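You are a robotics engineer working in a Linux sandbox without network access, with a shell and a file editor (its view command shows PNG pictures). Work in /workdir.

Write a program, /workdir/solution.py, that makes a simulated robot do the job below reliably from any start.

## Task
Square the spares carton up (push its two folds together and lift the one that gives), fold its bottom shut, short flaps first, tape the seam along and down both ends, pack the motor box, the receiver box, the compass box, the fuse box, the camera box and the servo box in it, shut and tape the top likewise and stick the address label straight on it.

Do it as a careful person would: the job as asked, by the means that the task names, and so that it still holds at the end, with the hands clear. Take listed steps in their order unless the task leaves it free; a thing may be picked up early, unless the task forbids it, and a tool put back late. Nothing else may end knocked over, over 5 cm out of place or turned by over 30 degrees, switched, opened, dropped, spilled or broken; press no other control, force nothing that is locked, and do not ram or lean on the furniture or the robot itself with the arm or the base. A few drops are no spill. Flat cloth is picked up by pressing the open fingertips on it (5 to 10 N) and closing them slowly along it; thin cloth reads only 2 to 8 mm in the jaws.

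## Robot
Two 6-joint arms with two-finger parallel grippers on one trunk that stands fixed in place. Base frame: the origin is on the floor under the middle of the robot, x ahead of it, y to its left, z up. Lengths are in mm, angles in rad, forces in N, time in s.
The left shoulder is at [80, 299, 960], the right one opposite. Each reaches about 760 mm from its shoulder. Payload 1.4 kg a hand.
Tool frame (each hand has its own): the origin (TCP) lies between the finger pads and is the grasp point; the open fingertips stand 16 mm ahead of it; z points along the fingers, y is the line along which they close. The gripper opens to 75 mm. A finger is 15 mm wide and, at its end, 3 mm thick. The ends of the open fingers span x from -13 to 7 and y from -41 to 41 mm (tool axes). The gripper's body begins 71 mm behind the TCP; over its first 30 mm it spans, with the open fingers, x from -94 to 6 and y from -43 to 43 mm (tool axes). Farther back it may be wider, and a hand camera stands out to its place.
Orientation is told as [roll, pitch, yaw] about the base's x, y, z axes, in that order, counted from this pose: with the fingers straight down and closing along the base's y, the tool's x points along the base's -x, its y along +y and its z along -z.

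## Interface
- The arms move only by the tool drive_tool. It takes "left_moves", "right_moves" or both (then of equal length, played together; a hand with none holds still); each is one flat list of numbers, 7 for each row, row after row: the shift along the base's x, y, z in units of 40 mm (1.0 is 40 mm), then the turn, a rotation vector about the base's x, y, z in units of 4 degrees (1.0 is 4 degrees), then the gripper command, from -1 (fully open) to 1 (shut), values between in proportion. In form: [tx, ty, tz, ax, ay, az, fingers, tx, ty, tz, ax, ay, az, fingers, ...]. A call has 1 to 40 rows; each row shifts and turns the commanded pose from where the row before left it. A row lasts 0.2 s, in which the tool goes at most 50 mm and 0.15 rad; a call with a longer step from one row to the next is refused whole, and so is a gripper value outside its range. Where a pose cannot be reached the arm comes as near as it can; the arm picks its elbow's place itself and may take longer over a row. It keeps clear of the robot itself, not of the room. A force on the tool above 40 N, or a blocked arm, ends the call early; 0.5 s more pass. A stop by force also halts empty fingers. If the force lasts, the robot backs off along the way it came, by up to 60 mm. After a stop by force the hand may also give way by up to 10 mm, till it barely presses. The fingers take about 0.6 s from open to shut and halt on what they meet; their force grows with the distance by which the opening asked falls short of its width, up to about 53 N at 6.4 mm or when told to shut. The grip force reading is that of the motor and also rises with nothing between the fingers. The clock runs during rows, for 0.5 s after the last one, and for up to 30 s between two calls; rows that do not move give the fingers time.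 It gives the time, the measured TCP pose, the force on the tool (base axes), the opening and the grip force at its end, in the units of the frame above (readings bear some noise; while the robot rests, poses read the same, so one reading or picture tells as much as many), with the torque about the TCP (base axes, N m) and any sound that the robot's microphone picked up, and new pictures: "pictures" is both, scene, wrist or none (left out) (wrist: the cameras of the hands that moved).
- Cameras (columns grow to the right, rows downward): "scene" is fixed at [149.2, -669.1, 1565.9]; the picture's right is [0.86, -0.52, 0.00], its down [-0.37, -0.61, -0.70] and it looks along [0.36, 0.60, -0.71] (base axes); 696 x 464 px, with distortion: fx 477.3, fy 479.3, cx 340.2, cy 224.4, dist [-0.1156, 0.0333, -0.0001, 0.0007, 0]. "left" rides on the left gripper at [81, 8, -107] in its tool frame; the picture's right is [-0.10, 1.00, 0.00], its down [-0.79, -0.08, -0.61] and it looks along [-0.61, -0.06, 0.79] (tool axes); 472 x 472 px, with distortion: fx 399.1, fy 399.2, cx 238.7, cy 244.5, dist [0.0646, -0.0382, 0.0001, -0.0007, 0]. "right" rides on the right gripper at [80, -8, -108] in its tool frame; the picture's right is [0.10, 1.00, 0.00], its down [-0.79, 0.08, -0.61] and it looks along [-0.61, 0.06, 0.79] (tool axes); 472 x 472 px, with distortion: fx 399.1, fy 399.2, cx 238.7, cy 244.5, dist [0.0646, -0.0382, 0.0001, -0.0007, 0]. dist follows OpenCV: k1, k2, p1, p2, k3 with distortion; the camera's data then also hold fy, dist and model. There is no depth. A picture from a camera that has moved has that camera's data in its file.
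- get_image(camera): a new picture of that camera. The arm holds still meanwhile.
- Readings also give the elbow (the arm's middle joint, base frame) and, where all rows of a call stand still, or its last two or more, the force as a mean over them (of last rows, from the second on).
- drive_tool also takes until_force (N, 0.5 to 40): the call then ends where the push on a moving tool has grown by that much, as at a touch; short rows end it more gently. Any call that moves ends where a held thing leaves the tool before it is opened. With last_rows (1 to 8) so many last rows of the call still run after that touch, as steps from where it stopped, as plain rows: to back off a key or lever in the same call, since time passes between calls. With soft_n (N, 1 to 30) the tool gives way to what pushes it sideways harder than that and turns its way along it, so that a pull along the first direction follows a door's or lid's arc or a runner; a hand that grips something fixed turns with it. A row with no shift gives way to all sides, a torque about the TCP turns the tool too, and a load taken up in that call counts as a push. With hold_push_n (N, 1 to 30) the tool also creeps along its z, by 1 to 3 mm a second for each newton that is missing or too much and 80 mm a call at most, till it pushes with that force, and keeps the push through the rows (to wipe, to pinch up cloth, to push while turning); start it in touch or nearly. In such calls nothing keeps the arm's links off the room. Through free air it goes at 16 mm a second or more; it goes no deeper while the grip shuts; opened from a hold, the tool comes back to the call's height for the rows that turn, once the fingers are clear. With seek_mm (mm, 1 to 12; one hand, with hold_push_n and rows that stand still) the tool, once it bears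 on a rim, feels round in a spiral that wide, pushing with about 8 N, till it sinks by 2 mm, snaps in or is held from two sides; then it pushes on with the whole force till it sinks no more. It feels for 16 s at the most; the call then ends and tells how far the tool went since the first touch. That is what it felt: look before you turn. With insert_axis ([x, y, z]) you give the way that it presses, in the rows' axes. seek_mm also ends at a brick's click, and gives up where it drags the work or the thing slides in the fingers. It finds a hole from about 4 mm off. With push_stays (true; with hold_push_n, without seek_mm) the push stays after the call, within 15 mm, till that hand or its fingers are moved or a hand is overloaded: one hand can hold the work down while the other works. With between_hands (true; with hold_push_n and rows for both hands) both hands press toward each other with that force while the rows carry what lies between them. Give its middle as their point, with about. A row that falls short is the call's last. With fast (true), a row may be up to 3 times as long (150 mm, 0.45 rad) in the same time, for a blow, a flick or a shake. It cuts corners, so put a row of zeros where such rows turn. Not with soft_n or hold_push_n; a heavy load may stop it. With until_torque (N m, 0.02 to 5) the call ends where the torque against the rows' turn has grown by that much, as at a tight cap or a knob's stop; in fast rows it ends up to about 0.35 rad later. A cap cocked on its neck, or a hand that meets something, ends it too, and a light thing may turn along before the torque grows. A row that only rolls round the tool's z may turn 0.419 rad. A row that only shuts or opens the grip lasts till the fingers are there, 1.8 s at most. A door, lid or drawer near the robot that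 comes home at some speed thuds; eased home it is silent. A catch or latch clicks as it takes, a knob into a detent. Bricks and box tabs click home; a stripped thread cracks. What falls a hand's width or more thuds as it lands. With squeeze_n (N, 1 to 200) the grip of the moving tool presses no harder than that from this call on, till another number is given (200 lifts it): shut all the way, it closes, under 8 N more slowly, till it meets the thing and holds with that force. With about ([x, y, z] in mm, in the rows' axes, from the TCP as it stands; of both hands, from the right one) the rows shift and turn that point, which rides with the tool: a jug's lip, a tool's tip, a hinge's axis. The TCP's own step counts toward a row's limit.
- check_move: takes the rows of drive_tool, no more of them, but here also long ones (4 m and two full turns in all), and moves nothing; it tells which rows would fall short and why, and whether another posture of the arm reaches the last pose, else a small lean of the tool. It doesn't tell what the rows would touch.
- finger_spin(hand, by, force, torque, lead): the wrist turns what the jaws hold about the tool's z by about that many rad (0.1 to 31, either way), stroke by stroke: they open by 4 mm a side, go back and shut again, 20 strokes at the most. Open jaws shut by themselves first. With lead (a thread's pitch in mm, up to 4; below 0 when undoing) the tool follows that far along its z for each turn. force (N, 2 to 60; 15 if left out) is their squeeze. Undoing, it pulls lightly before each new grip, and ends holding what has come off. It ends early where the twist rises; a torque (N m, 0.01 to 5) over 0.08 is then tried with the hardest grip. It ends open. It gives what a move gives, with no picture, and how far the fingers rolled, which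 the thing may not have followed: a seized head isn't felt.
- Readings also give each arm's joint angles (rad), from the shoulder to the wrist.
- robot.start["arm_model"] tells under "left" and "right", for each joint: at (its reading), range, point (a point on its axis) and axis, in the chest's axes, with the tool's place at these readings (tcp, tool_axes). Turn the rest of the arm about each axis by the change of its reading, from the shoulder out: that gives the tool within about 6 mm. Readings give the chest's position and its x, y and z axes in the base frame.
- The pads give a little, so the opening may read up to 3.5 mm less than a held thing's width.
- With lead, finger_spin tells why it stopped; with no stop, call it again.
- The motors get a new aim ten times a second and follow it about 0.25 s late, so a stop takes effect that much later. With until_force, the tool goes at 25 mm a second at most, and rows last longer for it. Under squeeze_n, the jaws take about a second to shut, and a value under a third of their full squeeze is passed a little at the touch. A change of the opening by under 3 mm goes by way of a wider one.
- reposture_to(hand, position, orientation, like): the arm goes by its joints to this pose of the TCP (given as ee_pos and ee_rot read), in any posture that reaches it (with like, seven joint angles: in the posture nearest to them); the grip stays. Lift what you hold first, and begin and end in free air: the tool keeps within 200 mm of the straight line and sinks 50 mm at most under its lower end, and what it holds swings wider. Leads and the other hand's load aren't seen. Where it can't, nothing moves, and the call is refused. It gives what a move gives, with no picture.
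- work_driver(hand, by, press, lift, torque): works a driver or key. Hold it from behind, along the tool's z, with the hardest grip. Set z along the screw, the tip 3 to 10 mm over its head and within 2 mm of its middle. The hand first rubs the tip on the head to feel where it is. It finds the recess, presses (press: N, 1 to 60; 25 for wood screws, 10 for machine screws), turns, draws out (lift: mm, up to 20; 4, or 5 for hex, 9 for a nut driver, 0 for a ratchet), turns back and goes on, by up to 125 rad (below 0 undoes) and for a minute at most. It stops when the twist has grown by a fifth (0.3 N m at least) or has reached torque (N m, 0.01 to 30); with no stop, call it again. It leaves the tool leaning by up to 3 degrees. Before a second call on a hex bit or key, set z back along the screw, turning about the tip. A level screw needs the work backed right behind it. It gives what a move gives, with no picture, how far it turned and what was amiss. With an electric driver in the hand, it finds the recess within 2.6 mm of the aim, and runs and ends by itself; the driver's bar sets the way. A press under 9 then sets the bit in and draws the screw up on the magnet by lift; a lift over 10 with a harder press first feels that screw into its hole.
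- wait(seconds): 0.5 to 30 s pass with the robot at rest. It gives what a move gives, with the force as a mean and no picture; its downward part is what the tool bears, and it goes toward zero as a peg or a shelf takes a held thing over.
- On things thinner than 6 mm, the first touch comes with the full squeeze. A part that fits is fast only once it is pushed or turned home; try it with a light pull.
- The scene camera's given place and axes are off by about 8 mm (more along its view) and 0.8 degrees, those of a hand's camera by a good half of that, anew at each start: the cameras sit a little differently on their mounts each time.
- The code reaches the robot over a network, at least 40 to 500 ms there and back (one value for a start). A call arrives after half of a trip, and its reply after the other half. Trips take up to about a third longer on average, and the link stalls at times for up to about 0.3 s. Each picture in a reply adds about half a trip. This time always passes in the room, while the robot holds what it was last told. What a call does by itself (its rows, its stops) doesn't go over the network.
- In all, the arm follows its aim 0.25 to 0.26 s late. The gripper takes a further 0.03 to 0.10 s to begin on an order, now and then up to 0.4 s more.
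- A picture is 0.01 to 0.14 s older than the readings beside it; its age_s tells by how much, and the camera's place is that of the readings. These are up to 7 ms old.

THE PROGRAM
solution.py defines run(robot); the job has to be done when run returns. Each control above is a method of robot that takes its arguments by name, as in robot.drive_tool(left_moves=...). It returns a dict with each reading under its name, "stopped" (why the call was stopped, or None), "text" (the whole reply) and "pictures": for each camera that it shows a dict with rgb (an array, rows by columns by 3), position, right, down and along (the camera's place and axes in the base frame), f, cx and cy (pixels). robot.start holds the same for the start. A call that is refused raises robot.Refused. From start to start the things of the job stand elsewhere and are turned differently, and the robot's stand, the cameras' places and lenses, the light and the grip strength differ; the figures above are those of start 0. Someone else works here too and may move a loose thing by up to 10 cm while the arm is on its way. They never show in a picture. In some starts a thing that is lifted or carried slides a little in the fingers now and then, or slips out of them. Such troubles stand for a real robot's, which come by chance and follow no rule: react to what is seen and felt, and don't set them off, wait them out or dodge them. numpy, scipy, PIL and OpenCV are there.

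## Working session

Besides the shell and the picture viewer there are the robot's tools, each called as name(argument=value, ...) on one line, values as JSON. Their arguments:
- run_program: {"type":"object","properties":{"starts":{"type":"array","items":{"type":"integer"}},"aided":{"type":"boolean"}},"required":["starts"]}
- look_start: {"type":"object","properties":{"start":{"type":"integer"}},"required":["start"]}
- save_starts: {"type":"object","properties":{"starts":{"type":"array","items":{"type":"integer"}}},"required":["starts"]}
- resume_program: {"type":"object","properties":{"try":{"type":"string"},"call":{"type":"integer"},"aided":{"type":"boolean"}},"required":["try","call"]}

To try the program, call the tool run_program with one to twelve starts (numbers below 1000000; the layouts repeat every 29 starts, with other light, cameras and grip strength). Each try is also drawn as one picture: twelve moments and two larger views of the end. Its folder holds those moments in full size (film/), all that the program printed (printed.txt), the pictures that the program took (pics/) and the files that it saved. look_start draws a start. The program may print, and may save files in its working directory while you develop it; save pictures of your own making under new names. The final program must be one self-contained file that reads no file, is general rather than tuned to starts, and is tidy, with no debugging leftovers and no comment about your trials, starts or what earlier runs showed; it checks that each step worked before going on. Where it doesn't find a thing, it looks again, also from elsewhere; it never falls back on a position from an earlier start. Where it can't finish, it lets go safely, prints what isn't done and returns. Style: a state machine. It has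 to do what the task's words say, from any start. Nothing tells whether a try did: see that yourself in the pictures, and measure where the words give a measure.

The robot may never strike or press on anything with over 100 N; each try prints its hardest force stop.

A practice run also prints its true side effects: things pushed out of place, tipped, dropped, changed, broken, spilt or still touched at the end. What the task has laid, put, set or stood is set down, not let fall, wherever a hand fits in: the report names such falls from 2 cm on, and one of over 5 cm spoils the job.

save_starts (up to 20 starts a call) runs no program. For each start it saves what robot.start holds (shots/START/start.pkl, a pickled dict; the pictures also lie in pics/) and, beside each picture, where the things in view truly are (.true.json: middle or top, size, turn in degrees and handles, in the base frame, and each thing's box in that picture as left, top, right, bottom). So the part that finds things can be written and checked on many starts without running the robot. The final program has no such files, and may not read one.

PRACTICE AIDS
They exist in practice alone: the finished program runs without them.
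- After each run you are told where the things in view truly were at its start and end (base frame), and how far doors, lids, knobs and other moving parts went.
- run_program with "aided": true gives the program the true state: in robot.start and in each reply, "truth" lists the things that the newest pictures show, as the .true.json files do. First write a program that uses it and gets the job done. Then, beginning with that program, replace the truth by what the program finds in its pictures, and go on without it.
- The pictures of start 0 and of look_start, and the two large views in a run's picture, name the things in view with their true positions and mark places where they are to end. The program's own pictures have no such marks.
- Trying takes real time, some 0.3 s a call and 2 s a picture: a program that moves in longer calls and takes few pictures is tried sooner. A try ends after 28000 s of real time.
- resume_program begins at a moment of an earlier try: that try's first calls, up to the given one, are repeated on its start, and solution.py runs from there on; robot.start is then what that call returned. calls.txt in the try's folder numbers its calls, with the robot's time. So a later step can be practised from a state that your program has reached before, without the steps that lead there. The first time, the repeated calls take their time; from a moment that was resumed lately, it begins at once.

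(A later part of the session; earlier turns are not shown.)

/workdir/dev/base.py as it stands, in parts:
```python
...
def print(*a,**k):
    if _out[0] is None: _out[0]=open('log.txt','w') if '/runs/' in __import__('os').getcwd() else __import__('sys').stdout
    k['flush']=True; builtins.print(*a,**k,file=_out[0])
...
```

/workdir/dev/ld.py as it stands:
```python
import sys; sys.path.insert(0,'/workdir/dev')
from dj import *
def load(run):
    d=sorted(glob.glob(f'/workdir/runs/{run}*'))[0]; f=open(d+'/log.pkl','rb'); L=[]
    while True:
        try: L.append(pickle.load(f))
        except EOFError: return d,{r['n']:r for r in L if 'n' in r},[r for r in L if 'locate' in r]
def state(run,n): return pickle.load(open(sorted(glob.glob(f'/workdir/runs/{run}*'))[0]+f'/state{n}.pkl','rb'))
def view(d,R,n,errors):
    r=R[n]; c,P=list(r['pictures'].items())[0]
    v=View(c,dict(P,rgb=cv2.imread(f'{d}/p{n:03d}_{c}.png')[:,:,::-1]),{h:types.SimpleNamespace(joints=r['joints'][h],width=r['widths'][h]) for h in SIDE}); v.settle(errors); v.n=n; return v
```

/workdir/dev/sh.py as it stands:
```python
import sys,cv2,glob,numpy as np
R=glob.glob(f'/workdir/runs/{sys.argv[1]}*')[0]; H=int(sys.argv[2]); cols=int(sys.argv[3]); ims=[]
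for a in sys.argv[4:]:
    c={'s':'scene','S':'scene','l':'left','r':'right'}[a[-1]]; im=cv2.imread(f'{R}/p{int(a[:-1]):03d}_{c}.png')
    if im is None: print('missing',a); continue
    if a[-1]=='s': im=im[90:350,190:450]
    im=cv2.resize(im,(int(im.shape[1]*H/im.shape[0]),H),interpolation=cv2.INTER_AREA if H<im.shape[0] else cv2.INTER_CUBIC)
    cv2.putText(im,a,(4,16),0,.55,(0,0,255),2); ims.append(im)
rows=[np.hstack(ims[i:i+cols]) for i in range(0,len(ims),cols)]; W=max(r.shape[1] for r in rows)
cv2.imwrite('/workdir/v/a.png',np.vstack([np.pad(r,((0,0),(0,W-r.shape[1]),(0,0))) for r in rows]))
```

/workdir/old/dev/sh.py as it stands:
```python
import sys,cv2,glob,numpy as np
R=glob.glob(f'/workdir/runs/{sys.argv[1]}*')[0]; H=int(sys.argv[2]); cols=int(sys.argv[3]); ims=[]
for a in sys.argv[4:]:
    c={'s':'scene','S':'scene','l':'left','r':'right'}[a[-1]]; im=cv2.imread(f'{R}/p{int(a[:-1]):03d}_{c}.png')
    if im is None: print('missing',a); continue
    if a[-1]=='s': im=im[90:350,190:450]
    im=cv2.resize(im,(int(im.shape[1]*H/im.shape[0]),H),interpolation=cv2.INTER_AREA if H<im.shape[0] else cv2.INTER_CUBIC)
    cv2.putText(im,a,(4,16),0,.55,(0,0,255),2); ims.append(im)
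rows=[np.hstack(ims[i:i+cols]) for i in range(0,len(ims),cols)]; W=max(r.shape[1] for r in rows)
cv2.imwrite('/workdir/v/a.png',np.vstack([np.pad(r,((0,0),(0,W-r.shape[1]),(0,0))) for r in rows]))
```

run_program(starts=[0,7,10,12], aided=true)

```text
start 0: the program ran to its end; ended at 328 s after 211 calls; force stops 1, the hardest at 40 N; side effects: spares carton left bottom is still touched; spares carton right bottom is still touched; picture: runs/038_start0/film.png
truly, at the start (base frame, mm): spares carton middle [465.0, 122.0, 742.0], turned -81.0 degrees; motor box middle [559.0, 411.0, 759.0], turned -7.0 degrees; spares carton inside top [421.0, 115.0, 823.0], turned -81.0 degrees; receiver box middle [473.0, 306.0, 752.0], turned -152.0 degrees; compass box middle [708.0, 99.0, 754.0], turned 151.0 degrees; fuse box middle [570.0, 327.0, 753.0], turned 9.0 degrees; camera box middle [689.0, 471.0, 758.0], turned 60.0 degrees; servo box middle [639.0, 235.0, 754.0], turned -5.0 degrees; address label middle [529.0, -457.0, 815.0], turned -121.0 degrees; spares carton back bottom flap middle [401.0, -51.0, 751.0], turned to 0.0 degrees (shut 90.0, open 0.0); spares carton right bottom flap middle [410.0, -80.0, 745.0], turned to -0.0 degrees (shut 90.0, open 0.0); spares carton left bottom flap middle [374.0, 137.0, 748.0], turned to 0.0 degrees (shut 90.0, open 0.0); spares carton left wall middle [460.0, 151.0, 748.0], turned to 2.0 degrees (shut 90.0, open 0.0); spares carton front bottom flap middle [375.0, 107.0, 742.0], turned to 0.0 degrees (shut 90.0, open 0.0); spares carton left top flap middle [547.0, 166.0, 748.0], turned to 0.0 degrees (shut 90.0, open 0.0); spares carton back wall middle [491.0, -36.0, 751.0], turned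 to 178.0 degrees (shut 90.0, open 0.0)
truly, at the end (base frame, mm): spares carton middle [437.0, -26.0, 871.0], turned -56.0 degrees; motor box middle [559.0, 411.0, 759.0], turned -7.0 degrees; receiver box middle [520.0, 524.0, 752.0], turned 117.0 degrees; camera box middle [689.0, 471.0, 758.0], turned 60.0 degrees; servo box middle [432.0, 527.0, 754.0], turned 120.0 degrees; address label middle [529.0, -457.0, 815.0], turned -121.0 degrees; spares carton left bottom flap middle [461.0, 80.0, 946.0], turned to 47.1 degrees (shut 90.0, open 0.0); spares carton right bottom flap middle [557.0, -53.0, 946.0], turned to 47.1 degrees (shut 90.0, open 0.0); spares carton left wall middle [446.0, 107.0, 871.0], turned to 84.6 degrees (shut 90.0, open 0.0); spares carton back bottom flap middle [582.0, 54.0, 963.0], turned to -2.5 degrees (shut 90.0, open 0.0); spares carton right wall middle [572.0, -79.0, 871.0], turned to 84.6 degrees (shut 90.0, open 0.0); spares carton front bottom flap middle [436.0, -27.0, 963.0], turned to -2.5 degrees (shut 90.0, open 0.0); spares carton back wall middle [580.0, 53.0, 871.0], turned to 95.4 degrees (shut 90.0, open 0.0); spares carton right top flap middle [571.0, -79.0, 784.0], turned to 0.2 degrees (shut 90.0, open 0.0); spares carton front top flap middle [438.0, -25.0, 780.0], turned to 2.0 degrees (shut 90.0, open 0.0); carton leaflet middle [893.0, 65.0, 873.0], turned -100.0 degrees
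truly, parts that move: spares carton back bottom flap turns from 90 (shut) to 0 (open) degrees: 0 at the start, -2.5 to 0 on the way, -2.5 at the end; spares carton right bottom flap turns from 90 (shut) to 0 (open) degrees: -0 at the start, -0 to 47.1 on the way, 47.1 at the end; spares carton left bottom flap turns from 90 (shut) to 0 (open) degrees: 0 at the start, 0 to 47.1 on the way, 47.1 at the end; spares carton left wall turns from 90 (shut) to 0 (open) degrees: 2 at the start, 2 to 135 on the way, 84.6 at the end; spares carton front bottom flap turns from 90 (shut) to 0 (open) degrees: 0 at the start, -2.5 to 0.6 on the way, -2.5 at the end; spares carton left top flap turns from 90 (shut) to 0 (open) degrees: 0 at the start, 0 to 0.1 on the way, 0.1 at the end; spares carton back wall turns from 90 (shut) to 0 (open) degrees: 178 at the start, 45 to 178 on the way, 95.4 at the end; spares carton front top flap turns from 90 (shut) to 0 (open) degrees: 0 at the start, 0 to 2 on the way, 2 at the end
open_carton: a move ended early: stopped in row 5 (left hand): the force on the tool passed its limit at 40 N (the readings are from after the stop); the commanded pose is now the measured one
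open_carton: a move ended early: stopped in row 11 (right hand): the arm was blocked (hand on something outside); the commanded pose is now the measured one
fold_short_flaps: a move ended early: out of reach

start 7: the program ran to its end; ended at 308 s after 174 calls; force stops 0; side effects: spares carton left bottom is still touched; spares carton right bottom is still touched; picture: runs/038_start7/film.png
truly, at the start (base frame, mm): spares carton middle [299.0, 133.0, 742.0], turned -73.0 degrees; motor box middle [476.0, 552.0, 759.0], turned -139.0 degrees; spares carton inside top [257.0, 121.0, 823.0], turned -73.0 degrees; receiver box middle [349.0, 452.0, 752.0], turned 129.0 degrees; compass box middle [554.0, 183.0, 754.0], turned 64.0 degrees; fuse box middle [513.0, 315.0, 753.0], turned -93.0 degrees; camera box middle [559.0, -8.0, 758.0], turned -17.0 degrees; servo box middle [374.0, 373.0, 754.0], turned -8.0 degrees; address label middle [477.0, -415.0, 815.0], turned -61.0 degrees; spares carton back bottom flap middle [258.0, -46.0, 751.0], turned to 0.0 degrees (shut 90.0, open 0.0); spares carton back wall middle [345.0, -20.0, 751.0], turned to 178.0 degrees (shut 90.0, open 0.0); spares carton front bottom flap middle [212.0, 107.0, 742.0], turned to 0.0 degrees (shut 90.0, open 0.0); spares carton back top flap middle [433.0, 6.0, 751.0], turned to 0.0 degrees (shut 90.0, open 0.0); spares carton left top flap middle [375.0, 187.0, 748.0], turned to 0.0 degrees (shut 90.0, open 0.0); spares carton left bottom flap middle [207.0, 137.0, 748.0], turned to 0.0 degrees (shut 90.0, open 0.0); spares carton left wall middle [291.0, 162.0, 748.0], turned to 2.0 degrees (shut 90.0, open 0.0)
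truly, at the end (base frame, mm): spares carton middle [437.0, 118.0, 775.0], turned -85.0 degrees; motor box middle [476.0, 552.0, 759.0], turned -139.0 degrees; spares carton inside top [391.0, 138.0, 854.0], turned -85.0 degrees; receiver box middle [349.0, 452.0, 752.0], turned 129.0 degrees; compass box middle [216.0, 515.0, 754.0], turned -88.0 degrees; fuse box middle [513.0, 315.0, 753.0], turned -93.0 degrees; camera box middle [539.0, 475.0, 758.0], turned -52.0 degrees; servo box middle [374.0, 373.0, 754.0], turned -8.0 degrees; spares carton left bottom flap middle [345.0, 178.0, 816.0], turned to 2.3 degrees (shut 90.0, open 0.0); spares carton right bottom flap middle [364.0, -33.0, 880.0], turned to 0.4 degrees (shut 90.0, open 0.0); spares carton left wall middle [432.0, 187.0, 815.0], turned to 44.1 degrees (shut 90.0, open 0.0); spares carton right wall middle [451.0, -26.0, 879.0], turned to 44.1 degrees (shut 90.0, open 0.0); spares carton front bottom flap middle [346.0, 110.0, 776.0], turned to -0.1 degrees (shut 90.0, open 0.0); spares carton back bottom flap middle [354.0, 35.0, 920.0], turned to -0.0 degrees (shut 90.0, open 0.0); spares carton back wall middle [445.0, 43.0, 919.0], turned to 135.9 degrees (shut 90.0, open 0.0); spares carton right top flap middle [538.0, -19.0, 877.0], turned to 0.2 degrees (shut 90.0, open 0.0)
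truly, parts that move: spares carton back bottom flap turns from 90 (shut) to 0 (open) degrees: 0 at the start, 0 to 0 on the way, -0 at the end; spares carton back wall turns from 90 (shut) to 0 (open) degrees: 178 at the start, 45 to 178 on the way, 135.9 at the end; spares carton front bottom flap turns from 90 (shut) to 0 (open) degrees: 0 at the start, -0.1 to 0.6 on the way, -0.1 at the end; spares carton back top flap turns from 90 (shut) to 0 (open) degrees: 0 at the start, 0 to 0.1 on the way, 0.1 at the end; spares carton left top flap turns from 90 (shut) to 0 (open) degrees: 0 at the start, 0 to 0.4 on the way, 0.3 at the end; spares carton left bottom flap turns from 90 (shut) to 0 (open) degrees: 0 at the start, 0 to 2.3 on the way, 2.3 at the end; spares carton left wall turns from 90 (shut) to 0 (open) degrees: 2 at the start, 2 to 135 on the way, 44.1 at the end; spares carton front top flap turns from 90 (shut) to 0 (open) degrees: 0 at the start, 0 to 0.1 on the way, 0 at the end
open_carton: a move ended early: stopped in row 13 (right hand): the arm was blocked (hand on something outside); the commanded pose is now the measured one
open_carton: a move ended early: stopped in row 11 (right hand): the arm was blocked (hand on something outside); the commanded pose is now the measured one
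stand_carton: the carton is not between the fingertips

start 10: the program ran to its end; ended at 255 s after 159 calls; force stops 0; side effects: spares carton right is still touched; spares carton left bottom is still touched; spares carton right bottom is still touched; picture: runs/038_start10/film.png
truly, at the start (base frame, mm): spares carton middle [454.0, 188.0, 742.0], turned -99.0 degrees; motor box middle [496.0, 417.0, 759.0], turned 139.0 degrees; spares carton inside top [410.0, 194.0, 823.0], turned -99.0 degrees; receiver box middle [373.0, 515.0, 752.0], turned -72.0 degrees; compass box middle [631.0, 140.0, 754.0], turned 4.0 degrees; fuse box middle [616.0, 417.0, 753.0], turned -108.0 degrees; camera box middle [294.0, 386.0, 758.0], turned 146.0 degrees; servo box middle [489.0, 516.0, 754.0], turned 79.0 degrees; address label middle [543.0, -393.0, 815.0], turned -88.0 degrees; spares carton back bottom flap middle [339.0, 43.0, 751.0], turned to 0.0 degrees (shut 90.0, open 0.0); spares carton back wall middle [430.0, 29.0, 751.0], turned to 178.0 degrees (shut 90.0, open 0.0); spares carton left bottom flap middle [372.0, 230.0, 748.0], turned to 0.0 degrees (shut 90.0, open 0.0); spares carton front bottom flap middle [363.0, 201.0, 742.0], turned to 0.0 degrees (shut 90.0, open 0.0); spares carton left wall middle [458.0, 217.0, 748.0], turned to 2.0 degrees (shut 90.0, open 0.0); spares carton back top flap middle [520.0, 16.0, 751.0], turned to 0.0 degrees (shut 90.0, open 0.0); spares carton front top flap middle [544.0, 174.0, 742.0], turned to 0.0 degrees (shut 90.0, open 0.0)
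truly, at the end (base frame, mm): spares carton middle [406.0, 98.0, 778.0], turned -84.0 degrees; motor box middle [496.0, 417.0, 759.0], turned 139.0 degrees; spares carton inside top [363.0, 118.0, 858.0], turned -84.0 degrees; receiver box middle [373.0, 515.0, 752.0], turned -72.0 degrees; compass box middle [563.0, 337.0, 754.0], turned 48.0 degrees; fuse box middle [616.0, 417.0, 753.0], turned -108.0 degrees; camera box middle [294.0, 386.0, 758.0], turned 146.0 degrees; servo box middle [489.0, 516.0, 754.0], turned 79.0 degrees; address label middle [543.0, -393.0, 815.0], turned -88.0 degrees; spares carton left bottom flap middle [315.0, 160.0, 823.0], turned to 2.3 degrees (shut 90.0, open 0.0); spares carton right bottom flap middle [336.0, -51.0, 887.0], turned to 0.7 degrees (shut 90.0, open 0.0); spares carton left wall middle [402.0, 169.0, 820.0], turned to 45.7 degrees (shut 90.0, open 0.0); spares carton right wall middle [423.0, -44.0, 882.0], turned to 45.7 degrees (shut 90.0, open 0.0); spares carton front bottom flap middle [315.0, 90.0, 782.0], turned to -1.4 degrees (shut 90.0, open 0.0); spares carton back bottom flap middle [328.0, 19.0, 928.0], turned to 0.1 degrees (shut 90.0, open 0.0); spares carton back wall middle [419.0, 27.0, 924.0], turned to 134.3 degrees (shut 90.0, open 0.0)
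truly, parts that move: spares carton back bottom flap turns from 90 (shut) to 0 (open) degrees: 0 at the start, 0 to 0.1 on the way, 0.1 at the end; spares carton back wall turns from 90 (shut) to 0 (open) degrees: 178 at the start, 45 to 178 on the way, 134.3 at the end; spares carton left bottom flap turns from 90 (shut) to 0 (open) degrees: 0 at the start, 0 to 2.6 on the way, 2.3 at the end; spares carton front bottom flap turns from 90 (shut) to 0 (open) degrees: 0 at the start, -1.4 to 0.3 on the way, -1.4 at the end; spares carton left wall turns from 90 (shut) to 0 (open) degrees: 2 at the start, 2 to 135 on the way, 45.7 at the end; spares carton back top flap turns from 90 (shut) to 0 (open) degrees: 0 at the start, 0 to 0 on the way, -0 at the end; spares carton front top flap turns from 90 (shut) to 0 (open) degrees: 0 at the start, 0 to 0.4 on the way, 0.2 at the end; spares carton left top flap turns from 90 (shut) to 0 (open) degrees: 0 at the start, 0 to 0.2 on the way, 0.2 at the end
open_carton: a move ended early: stopped in row 16 (right hand): the arm was blocked (hand on something outside); the commanded pose is now the measured one
open_carton: a move ended early: stopped in row 11 (right hand): the arm was blocked (hand on something outside); the commanded pose is now the measured one
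stand_carton: the carton is not between the fingertips

start 12: the program ran to its end; ended at 205 s after 131 calls; force stops 0; side effects: spares carton back is still touched; picture: runs/038_start12/film.png
truly, at the start (base frame, mm): spares carton middle [514.0, 153.0, 742.0], turned -102.0 degrees; motor box middle [547.0, 407.0, 759.0], turned 29.0 degrees; spares carton inside top [470.0, 162.0, 823.0], turned -102.0 degrees; receiver box middle [464.0, 452.0, 752.0], turned -100.0 degrees; compass box middle [501.0, 323.0, 754.0], turned 129.0 degrees; fuse box middle [712.0, 104.0, 753.0], turned 114.0 degrees; camera box middle [700.0, 355.0, 758.0], turned -82.0 degrees; servo box middle [630.0, 488.0, 754.0], turned -67.0 degrees; address label middle [629.0, -458.0, 815.0], turned -110.0 degrees; spares carton back bottom flap middle [392.0, 16.0, 751.0], turned to 0.0 degrees (shut 90.0, open 0.0); spares carton right bottom flap middle [389.0, -15.0, 745.0], turned to -0.0 degrees (shut 90.0, open 0.0); spares carton back wall middle [481.0, -3.0, 751.0], turned to 178.0 degrees (shut 90.0, open 0.0); spares carton left bottom flap middle [434.0, 201.0, 748.0], turned to 0.0 degrees (shut 90.0, open 0.0); spares carton front bottom flap middle [424.0, 172.0, 742.0], turned to 0.0 degrees (shut 90.0, open 0.0); spares carton back top flap middle [571.0, -22.0, 751.0], turned to 0.0 degrees (shut 90.0, open 0.0); spares carton left wall middle [520.0, 183.0, 748.0], turned to 2.0 degrees (shut 90.0, open 0.0)
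truly, at the end (base frame, mm): spares carton middle [448.0, 86.0, 742.0], turned -91.0 degrees; motor box middle [547.0, 407.0, 759.0], turned 29.0 degrees; spares carton inside top [403.0, 87.0, 824.0], turned -91.0 degrees; receiver box middle [464.0, 452.0, 752.0], turned -100.0 degrees; compass box middle [501.0, 323.0, 754.0], turned 129.0 degrees; fuse box middle [591.0, 333.0, 753.0], turned 104.0 degrees; camera box middle [700.0, 355.0, 758.0], turned -82.0 degrees; servo box middle [630.0, 488.0, 754.0], turned -67.0 degrees; address label middle [629.0, -458.0, 815.0], turned -110.0 degrees; spares carton left wall middle [448.0, 116.0, 749.0], turned to 2.0 degrees (shut 90.0, open 0.0); spares carton right wall middle [445.0, -104.0, 744.0], turned to 2.0 degrees (shut 90.0, open 0.0); spares carton back wall middle [445.0, -74.0, 751.0], turned to 178.0 degrees (shut 90.0, open 0.0); spares carton left top flap middle [536.0, 115.0, 749.0], turned to 0.1 degrees (shut 90.0, open 0.0); spares carton left bottom flap middle [361.0, 118.0, 749.0], turned to 0.1 degrees (shut 90.0, open 0.0); spares carton right bottom flap middle [358.0, -102.0, 744.0], turned to 0.2 degrees (shut 90.0, open 0.0); spares carton front top flap middle [539.0, 85.0, 742.0], turned to 0.1 degrees (shut 90.0, open 0.0)
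truly, parts that move: spares carton back bottom flap turns from 90 (shut) to 0 (open) degrees: 0 at the start, 0 to 0.1 on the way, 0.1 at the end; spares carton right bottom flap turns from 90 (shut) to 0 (open) degrees: -0 at the start, -0 to 0.2 on the way, 0.2 at the end; spares carton back wall turns from 90 (shut) to 0 (open) degrees: 178 at the start, 166.1 to 178 on the way, 178 at the end; spares carton left bottom flap turns from 90 (shut) to 0 (open) degrees: 0 at the start, 0 to 0.1 on the way, 0.1 at the end; spares carton front bottom flap turns from 90 (shut) to 0 (open) degrees: 0 at the start, 0 to 0.1 on the way, -0 at the end; spares carton back top flap turns from 90 (shut) to 0 (open) degrees: 0 at the start, 0 to 0.1 on the way, 0.1 at the end; spares carton left wall turns from 90 (shut) to 0 (open) degrees: 2 at the start, 2 to 13.9 on the way, 2 at the end; spares carton left top flap turns from 90 (shut) to 0 (open) degrees: 0 at the start, 0 to 0.1 on the way, 0.1 at the end
clear_boxes: a place is out of reach of the left arm
open_carton: the folds do not give
open_carton: a move ended early: stopped in row 14 (right hand): the arm was blocked (hand on something outside); the commanded pose is now the measured one
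```

```bash
cd /workdir; for d in runs/038*; do echo "--- $d"; grep -E "^==|TROUBLE|NONE|stopped|thud|Error" $d/log.txt | cut -c1-170 | sed 's/^== //; s/ t=.*//' | paste -sd' ' | fold -w 4000; done
```

```text
--- runs/038_start0
survey #0 park_gun #31 clear_boxes #46 clear_boxes #61 clear_boxes #76 clear_boxes #91 centre_carton #92 centre_carton #101 open_carton #107   #110 L[434 194 741] e[-4 16 -29] F[0 -1 0] w0 R[448 -219 739] e[-1 -15 -1] F[2 1 2] w0 th=2 !! stopped in row 5 (left hand): the force on the tool passed its limit at 4 !! TROUBLE a move ended early: stopped in row 5 (left hand): the force on the tool passed its limit at 40 N (the readings are from after the stop); the commanded pose is  square_carton #118 centre_carton #124 open_carton #125   #131 L[436 175 777] e[-4 41 -98] F[1 -1 1] w0 R[443 -204 740] e[-6 1 0] F[0 0 0] w0 th=2 !! stopped in row 11 (right hand): the arm was blocked (hand on something outsi !! TROUBLE a move ended early: stopped in row 11 (right hand): the arm was blocked (hand on something outside); the commanded pose is now the measured one square_carton #139 centre_carton #145 centre_carton #149 open_carton #155 square_carton #161 square_carton #174 stand_carton #180 stand_carton #199 fold_short_flaps #205 !! TROUBLE a move ended early: out of reach end #211
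--- runs/038_start10
survey #0 park_gun #31 clear_boxes #46 clear_boxes #61 centre_carton #62 centre_carton #71 open_carton #77   #83 L[438 183 777] e[-6 43 -98] F[-1 0 0] w0 R[432 -195 740] e[3 3 0] F[0 0 0] w0 th=2 !! stopped in row 16 (right hand): the arm was blocked (hand on something outside !! TROUBLE a move ended early: stopped in row 16 (right hand): the arm was blocked (hand on something outside); the commanded pose is now the measured one square_carton #91 centre_carton #97 centre_carton #101 open_carton #107   #113 L[423 170 772] e[-10 40 -103] F[1 -1 0] w0 R[432 -210 741] e[-3 -2 1] F[0 0 1] w0 th=2 !! stopped in row 11 (right hand): the arm was blocked (hand on something ou !! TROUBLE a move ended early: stopped in row 11 (right hand): the arm was blocked (hand on something outside); the commanded pose is now the measured one square_carton #121 centre_carton #127 open_carton #128 square_carton #134 square_carton #147 stand_carton #153 !! TROUBLE the carton is not between the fingertips end #159
--- runs/038_start12
survey #0 park_gun #31 clear_boxes #46 !! TROUBLE a place is out of reach of the left arm clear_boxes #68 clear_boxes #83 centre_carton #84 centre_carton #93 open_carton #99 !! TROUBLE the folds do not give square_carton #115 centre_carton #121 open_carton #122   #128 L[443 189 776] e[-4 44 -100] F[-1 0 1] w0 R[434 -187 740] e[-4 7 0] F[0 1 0] w0 th=2 !! stopped in row 14 (right hand): the arm was blocked (hand on something outs !! TROUBLE a move ended early: stopped in row 14 (right hand): the arm was blocked (hand on something outside); the commanded pose is now the measured one end #131
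--- runs/038_start7
survey #0 park_gun #31 clear_boxes #46 clear_boxes #61 clear_boxes #76 centre_carton #77 centre_carton #86 open_carton #92   #98 L[448 176 774] e[-1 40 -101] F[3 0 0] w0 R[430 -202 740] e[0 0 0] F[0 -1 1] w0 th=2 !! stopped in row 13 (right hand): the arm was blocked (hand on something outsid !! TROUBLE a move ended early: stopped in row 13 (right hand): the arm was blocked (hand on something outside); the commanded pose is now the measured one square_carton #106 centre_carton #112 centre_carton #116 open_carton #122   #128 L[434 172 774] e[-4 40 -101] F[0 0 0] w0 R[435 -207 741] e[-1 0 1] F[0 -1 0] w0 th=4 !! stopped in row 11 (right hand): the arm was blocked (hand on something outs !! TROUBLE a move ended early: stopped in row 11 (right hand): the arm was blocked (hand on something outside); the commanded pose is now the measured one square_carton #136 centre_carton #142 open_carton #143 square_carton #149 square_carton #162 stand_carton #168 !! TROUBLE the carton is not between the fingertips end #174
```

```bash
cd /workdir; for s in 7 12 0; do echo "-- $s"; awk '/^== /{on=($2=="open_carton"||$2=="stand_carton"||$2=="fold_short_flaps")} /TROUBLE/{on=0} on' runs/038_start$s/log.txt | cut -c1-150 | sed 's/  */ /g'; done
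```

```text
-- 7
== open_carton #92 t=155
 #95 L[449 176 769] e[-2 -4 -2] F[1 17 0] w0 R[435 -194 740] e[5 8 0] F[-2 -15 2] w0 th=8 
 #96 L[450 158 870] e[1 22 -5] F[1 8 1] w0 R[434 -201 739] e[3 1 -1] F[1 -3 3] w0 th=12 
 #97 L[446 176 783] e[-5 -2 -3] F[2 9 1] w0 R[435 -198 739] e[5 4 -1] F[-3 -10 2] w0 th=12 
 #98 L[448 176 774] e[-1 40 -101] F[3 0 0] w0 R[430 -202 740] e[0 0 0] F[0 -1 1] w0 th=2 !! stopped in row 13 (right hand): the arm was blocked (hand
== open_carton #122 t=206
 #125 L[437 174 765] e[-1 -3 -5] F[1 21 0] w0 R[439 -196 740] e[4 10 0] F[-1 -18 2] w0 th=2 
 #126 L[439 150 871] e[2 18 -4] F[-2 10 2] w0 R[438 -206 739] e[3 1 -1] F[0 -6 2] w0 th=16 
 #127 L[437 169 788] e[-1 -5 2] F[0 12 3] w0 R[439 -203 740] e[4 4 0] F[-2 -13 1] w0 th=14 
 #128 L[434 172 774] e[-4 40 -101] F[0 0 0] w0 R[435 -207 741] e[-1 0 1] F[0 -1 0] w0 th=4 !! stopped in row 11 (right hand): the arm was blocked (ha
== open_carton #143 t=244
 #146 L[429 187 769] e[-1 -6 -2] F[-1 20 0] w0 R[445 -183 741] e[6 6 1] F[0 -20 2] w0 th=11 
 #147 L[433 150 875] e[1 2 0] F[-1 6 3] w0 R[444 -189 739] e[5 1 -1] F[1 -5 2] w0 th=41 
 #148 L[430 210 852] e[0 -9 4] F[0 0 -1] w0 R[440 -222 766] e[0 7 1] F[1 0 -1] w0 th=25 
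== stand_carton #168 t=300
 #171 L[364 175 830] e[-16 -23 8] F[0 1 0] w0 R[387 -5 830] e[1 23 8] F[-1 -2 0] w0 th=44 
-- 12
== open_carton #99 t=142
 #102 L[449 178 770] e[3 -7 0] F[2 16 0] w0 R[435 -189 740] e[1 8 0] F[-1 -17 0] w0 th=9 
 #103 L[448 163 869] e[3 22 -6] F[0 7 2] w0 R[434 -193 739] e[1 4 -1] F[2 -2 2] w0 th=14 
 #104 L[445 182 785] e[-1 -2 -1] F[0 10 0] w0 R[436 -190 740] e[2 7 0] F[0 -9 1] w0 th=13 
 #105 L[449 164 869] e[5 23 -6] F[1 8 2] w0 R[434 -192 739] e[0 5 -1] F[-1 -4 3] w0 th=14 
 #106 L[445 181 784] e[-1 -2 -2] F[-1 8 1] w0 R[435 -190 740] e[1 7 0] F[-1 -11 1] w0 th=12 
 #107 L[446 192 739] e[-1 4 -1] F[2 0 4] w0 R[433 -196 739] e[0 1 -1] F[-1 1 4] w0 th=2 
== open_carton #122 t=184
 #125 L[446 183 770] e[-1 -7 0] F[2 15 -1] w0 R[440 -186 740] e[2 7 0] F[-1 -17 2] w0 th=2 
 #126 L[449 167 869] e[2 22 -6] F[2 8 2] w0 R[440 -190 739] e[2 3 -1] F[2 -2 3] w0 th=12 
 #127 L[444 185 782] e[-4 -2 -4] F[0 10 1] w0 R[440 -187 740] e[2 6 0] F[-2 -11 2] w0 th=11 
 #128 L[443 189 776] e[-4 44 -100] F[-1 0 1] w0 R[434 -187 740] e[-4 7 0] F[0 1 0] w0 th=2 !! stopped in row 14 (right hand): the arm was blocked (ha
-- 0
== open_carton #107 t=153
 #110 L[434 194 741] e[-4 16 -29] F[0 -1 0] w0 R[448 -219 739] e[-1 -15 -1] F[2 1 2] w0 th=2 !! stopped in row 5 (left hand): the force on the tool p
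== open_carton #125 t=175
 #128 L[439 173 771] e[0 -5 0] F[2 16 -1] w0 R[448 -199 739] e[-1 6 -1] F[0 -19 1] w0 th=2 
 #129 L[441 156 871] e[1 22 -5] F[-1 8 2] w0 R[449 -204 739] e[0 1 -1] F[0 -2 4] w0 th=13 
 #130 L[437 173 784] e[-2 -2 -1] F[-1 10 1] w0 R[449 -201 739] e[1 4 -1] F[4 -9 3] w0 th=12 
 #131 L[436 175 777] e[-4 41 -98] F[1 -1 1] w0 R[443 -204 740] e[-6 1 0] F[0 0 0] w0 th=2 !! stopped in row 11 (right hand): the arm was blocked (han
== open_carton #155 t=222
 #158 L[425 173 767] e[1 -3 -4] F[-4 21 1] w0 R[443 -196 739] e[0 10 -1] F[2 -20 0] w0 th=2 
 #159 L[427 135 873] e[1 4 -2] F[0 7 2] w0 R[443 -204 740] e[1 3 0] F[2 -4 0] w0 th=38 
 #160 L[423 192 852] e[1 -10 4] F[1 0 -1] w0 R[441 -237 767] e[-3 9 2] F[1 0 0] w0 th=26 
== stand_carton #180 t=275
 #183 L[426 201 832] e[1 -1 2] F[0 12 0] w0 R[447 -21 837] e[18 3 7] F[2 -13 0] w0 th=83 
 #184 L[431 169 838] e[-4 -4 0] F[-2 10 0] w0 R[475 -51 840] e[22 2 2] F[1 -11 0] w0 th=83 
 #185 L[439 137 833] e[-5 -5 1] F[-2 10 -1] w0 R[498 -79 841] e[22 3 9] F[3 -9 0] w0 th=83 
 #186 L[438 159 834] e[-4 -5 2] F[0 0 -1] w1 R[487 -93 835] e[8 11 3] F[0 0 0] w0 th=81 
 see[188, 190, 191] carton[464 31 822] D102 sh81 fl[0 1 0 0 0 1 0 2] d[-1 -2 0]+0 true sh81 fl[1 0 0 0 0 0 1 0] sup0.90/174
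 #194 L[398 129 828] e[11 -2 6] F[-4 11 1] w0 R[449 -87 828] e[16 3 6] F[4 -12 0] w0 lb=4 th=78 
 #195 L[393 127 961] e[5 -4 5] F[-4 9 -1] w0 R[450 -88 966] e[16 2 10] F[2 -10 1] w0 lb=4 th=78 
 #196 L[361 54 960] e[2 -4 4] F[-4 8 -1] w0 R[486 -129 964] e[7 5 9] F[4 -6 -1] w0 lb=4 th=78 
 #197 L[384 61 947] e[4 -10 17] F[-7 8 2] w0 R[513 -118 941] e[13 3 11] F[4 -7 0] w0 lb=4 th=81 
 #198 L[375 87 940] e[6 -3 10] F[1 -1 0] w0 R[516 -134 941] e[4 6 11] F[-2 1 -1] w0 th=82 
== stand_carton #199 t=308
 see[201, 203, 204] carton[511 16 871] D124 sh98 fl[0 0 0 0 -2 -8 1 2] d[0 0 0]-0 true sh98 fl[. 0 1 0 0 0 1 2] sup0.88/267
== fold_short_flaps #205 t=316
 #208 L[470 68 959] e[-8 1 78] F[-3 3 4] w0 R[554 -40 959] e[9 -7 78] F[2 -3 2] w0 lb=47 rb=47 th=85 !! right hand : row 12 (row 12: joint 4 at its e
```

```bash
cd /workdir; cat > /tmp/a.py <<'E'
import sys; sys.path.insert(0,'/workdir/dev')
from ld import *
for run,ns in [('038_start0',(92,107,118,125,139,155,174,180,205)),('038_start7',(92,106,136,162,168))]:
  for n in ns:
    s=state(run,n)
    print(run,n,*[f"{h[0]} trim{np.round(np.degrees(a.trim),1)} err{np.round(np.degrees(a.wanted-a.joints),1)}".replace('  ',' ') for h,a in s['arms'].items()])
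E
python3 /tmp/a.py; grep -A9 "== square_carton #149" runs/038_start7/log.txt | cut -c1-150;  grep -A12 "== square_carton #134" runs/038_start10/log.txt | cut -c1-150 | tail -6; python3 dev/sh.py 038_start7 400 3 172s 173l 174r
```

```text
038_start0 92 l trim[-0.  0.1 -0.3 0.2 0.1 -0.1] err[ 0.1 -0.1 0.2 -0.4 -0.3 0.5] r trim[ 0.1 0.3 -0.1 0.  0.  0.2] err[ 0.1 -0.1 0.3 -0.2 0.3 -0.1]
038_start0 107 l trim[-0. -0.3 0.2 0.2 -0.  0.1] err[ 0.1 0.1 0.1 -0.1 0.  0.2] r trim[ 0.  0.2 -0.2 0. -0.1 0.1] err[-0.1 -0.  0.1 0. -0. -0.5]
038_start0 118 l trim[ 0.1 -0. -0.1 0.3 -0.2 0.2] err[ 0.4 0.2 -0.6 0.5 -0.8 0.4] r trim[ 0.1 0. -0.1 -0. -0.  0.1] err[-0.2 -0.3 0. -0.2 -0.1 -0.3]
038_start0 125 l trim[ 0.  0.1 -0.3 0.5 -0.2 0.1] err[-0.  0.2 -0.5 0.4 0.2 -0.4] r trim[ 0.1 0.2 -0.3 -0.1 -0.1 0.1] err[ 0.1 0.5 -0.4 -0.1 -0.2 0.1]
038_start0 139 l trim[-0.3 -1.3 1.3 -1.  1.6 0. ] err[-1.1 -3.4 3.6 -3.3 4.7 -0.2] r trim[ 0.2 -0.9 0.4 -0.6 -1.7 -0.4] err[ 0.4 -2.8 2. -1.9 -4. -1.2]
038_start0 155 l trim[-1.4 -1.4 1.6 -0.5 1.7 -0. ] err[-1.1 -0.6 0.4 1.5 3.9 0.4] r trim[ 1.5 -1.6 1.  0.5 -1.7 -0.5] err[ 1.3 0.3 -1.8 3. -3.8 0.1]
038_start0 174 l trim[-0.9 -0.5 0.5 0.7 1.7 1.1] err[ 0.2 -1.7 2.2 -3.2 2.8 -1.2] r trim[ 1. -1.7 0.4 1.7 -1.7 -1.7] err[-0.1 1.2 -3.  4.6 -2.2 -0.7]
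038_start0 180 l trim[-0.8 -1.7 1.7 -1.7 1.7 0.5] err[ 0.2 -4.3 5.8 -6.  2. -1.6] r trim[ 0.8 -1.4 -0.8 1.7 -1.7 -1.7] err[-0.5 0.9 -3.1 5.7 -1.6 -2.2]
038_start0 205 l trim[ 0. -0.7 -1.5 1.7 1.  1.7] err[ 0.9 2.6 -3.  7. -1.8 3.9] r trim[ 0.2 -1.5 -0.8 1.7 -1.7 -1.7] err[ 0.7 0.6 -0.1 0.7 -2.9 -0.3]
038_start7 92 l trim[ 0. -0.1 -0.3 0.1 0.1 0. ] err[ 0.1 -0. -0.1 -0.1 0.1 -0.2] r trim[-0.3 0.1 0.1 -0.1 0.2 -0.2] err[-0.7 -0.4 0.7 -0.6 0.5 -0.4]
038_start7 106 l trim[-0.5 -0.8 0.8 -1.3 1.3 -0.2] err[-1.2 -2.  1.9 -3.3 2.9 -0.5] r trim[-0.1 -0.7 0.6 -0.8 -1.3 -0.7] err[ 0.3 -2.7 2. -2. -3.8 -1.2]
038_start7 136 l trim[-0.9 -1.6 1.2 -1.3 1.7 0.5] err[ 0.4 -2.  2.4 -3.  2. -0.2] r trim[ 0.2 -1.6 1.2 -0.2 -1.7 -1.6] err[-1.2 -1.4 0.4 -2. -1.9 -1.2]
038_start7 162 l trim[-0.8 -1.1 0.5 0.4 1.7 1. ] err[ 0.2 -0.7 1.3 -2.6 2.5 -1.2] r trim[ 0.5 -1.7 0.7 1.7 -1.7 -1.7] err[-0.1 0.6 -2.7 4.4 -1.5 -1. ]
038_start7 168 l trim[-0.7 -1.7 1.3 -0.9 1.7 0.3] err[ 0.2 -1.3 1.5 -3.  2.8 -1.8] r trim[ 0.5 -1.3 -0.3 1.7 -1.7 -1.7] err[ 0.1 1.1 -2.5 4. -1.9 -1.3]
== square_carton #149 t=267
 see[151, 153, 154] carton[437 17 778] D92 sh26 fl[0 0 0 0 0 0 0 0] d[-1 3 1]+0 true sh25 fl[0 0 0 0 . . 0 0] sup0.97/155
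  #157 L[430 200 742] e[-2 -4 1] F[0 2 2] w0 R[441 -131 807] e[0 4 -2] F[-2 0 0] w50 th=26 
  #158 R[435 36 890] e[-2 4 0] F[0 -1 6] w51 th=106 
  #159 L[427 330 897] e[-1 -9 8] F[-3 -1 1] w0 th=106 
  #160 R[430 94 852] e[-5 -5 2] F[-2 -3 8] w50 th=135 
  #161 R[438 -53 935] e[-1 6 -1] F[0 0 -1] w50 th=82 
== square_carton #162 t=295
 see[164, 166, 167] carton[437 87 822] D92 sh82 fl[0 0 -1 0 0 0 -1 0] d[-1 2 -1]+0 true sh82 fl[. 0 0 0 . . 0 0] sup0.86/217
== stand_carton #168 t=300
== square_carton #147 t=241
 see[149, 151, 152] carton[424 75 822] D93 sh81 fl[0 0 -1 0 0 0 0 0] d[-1 0 -1]+0 true sh81 fl[. 1 0 0 . 0 . 0] sup0.84/216
== stand_carton #153 t=246
  #156 L[349 165 827] e[-16 -21 5] F[-2 2 3] w0 R[386 -26 825] e[11 15 3] F[0 -2 0] w0 th=50 
!! TROUBLE the carton is not between the fingertips
== end #159 t=255
```

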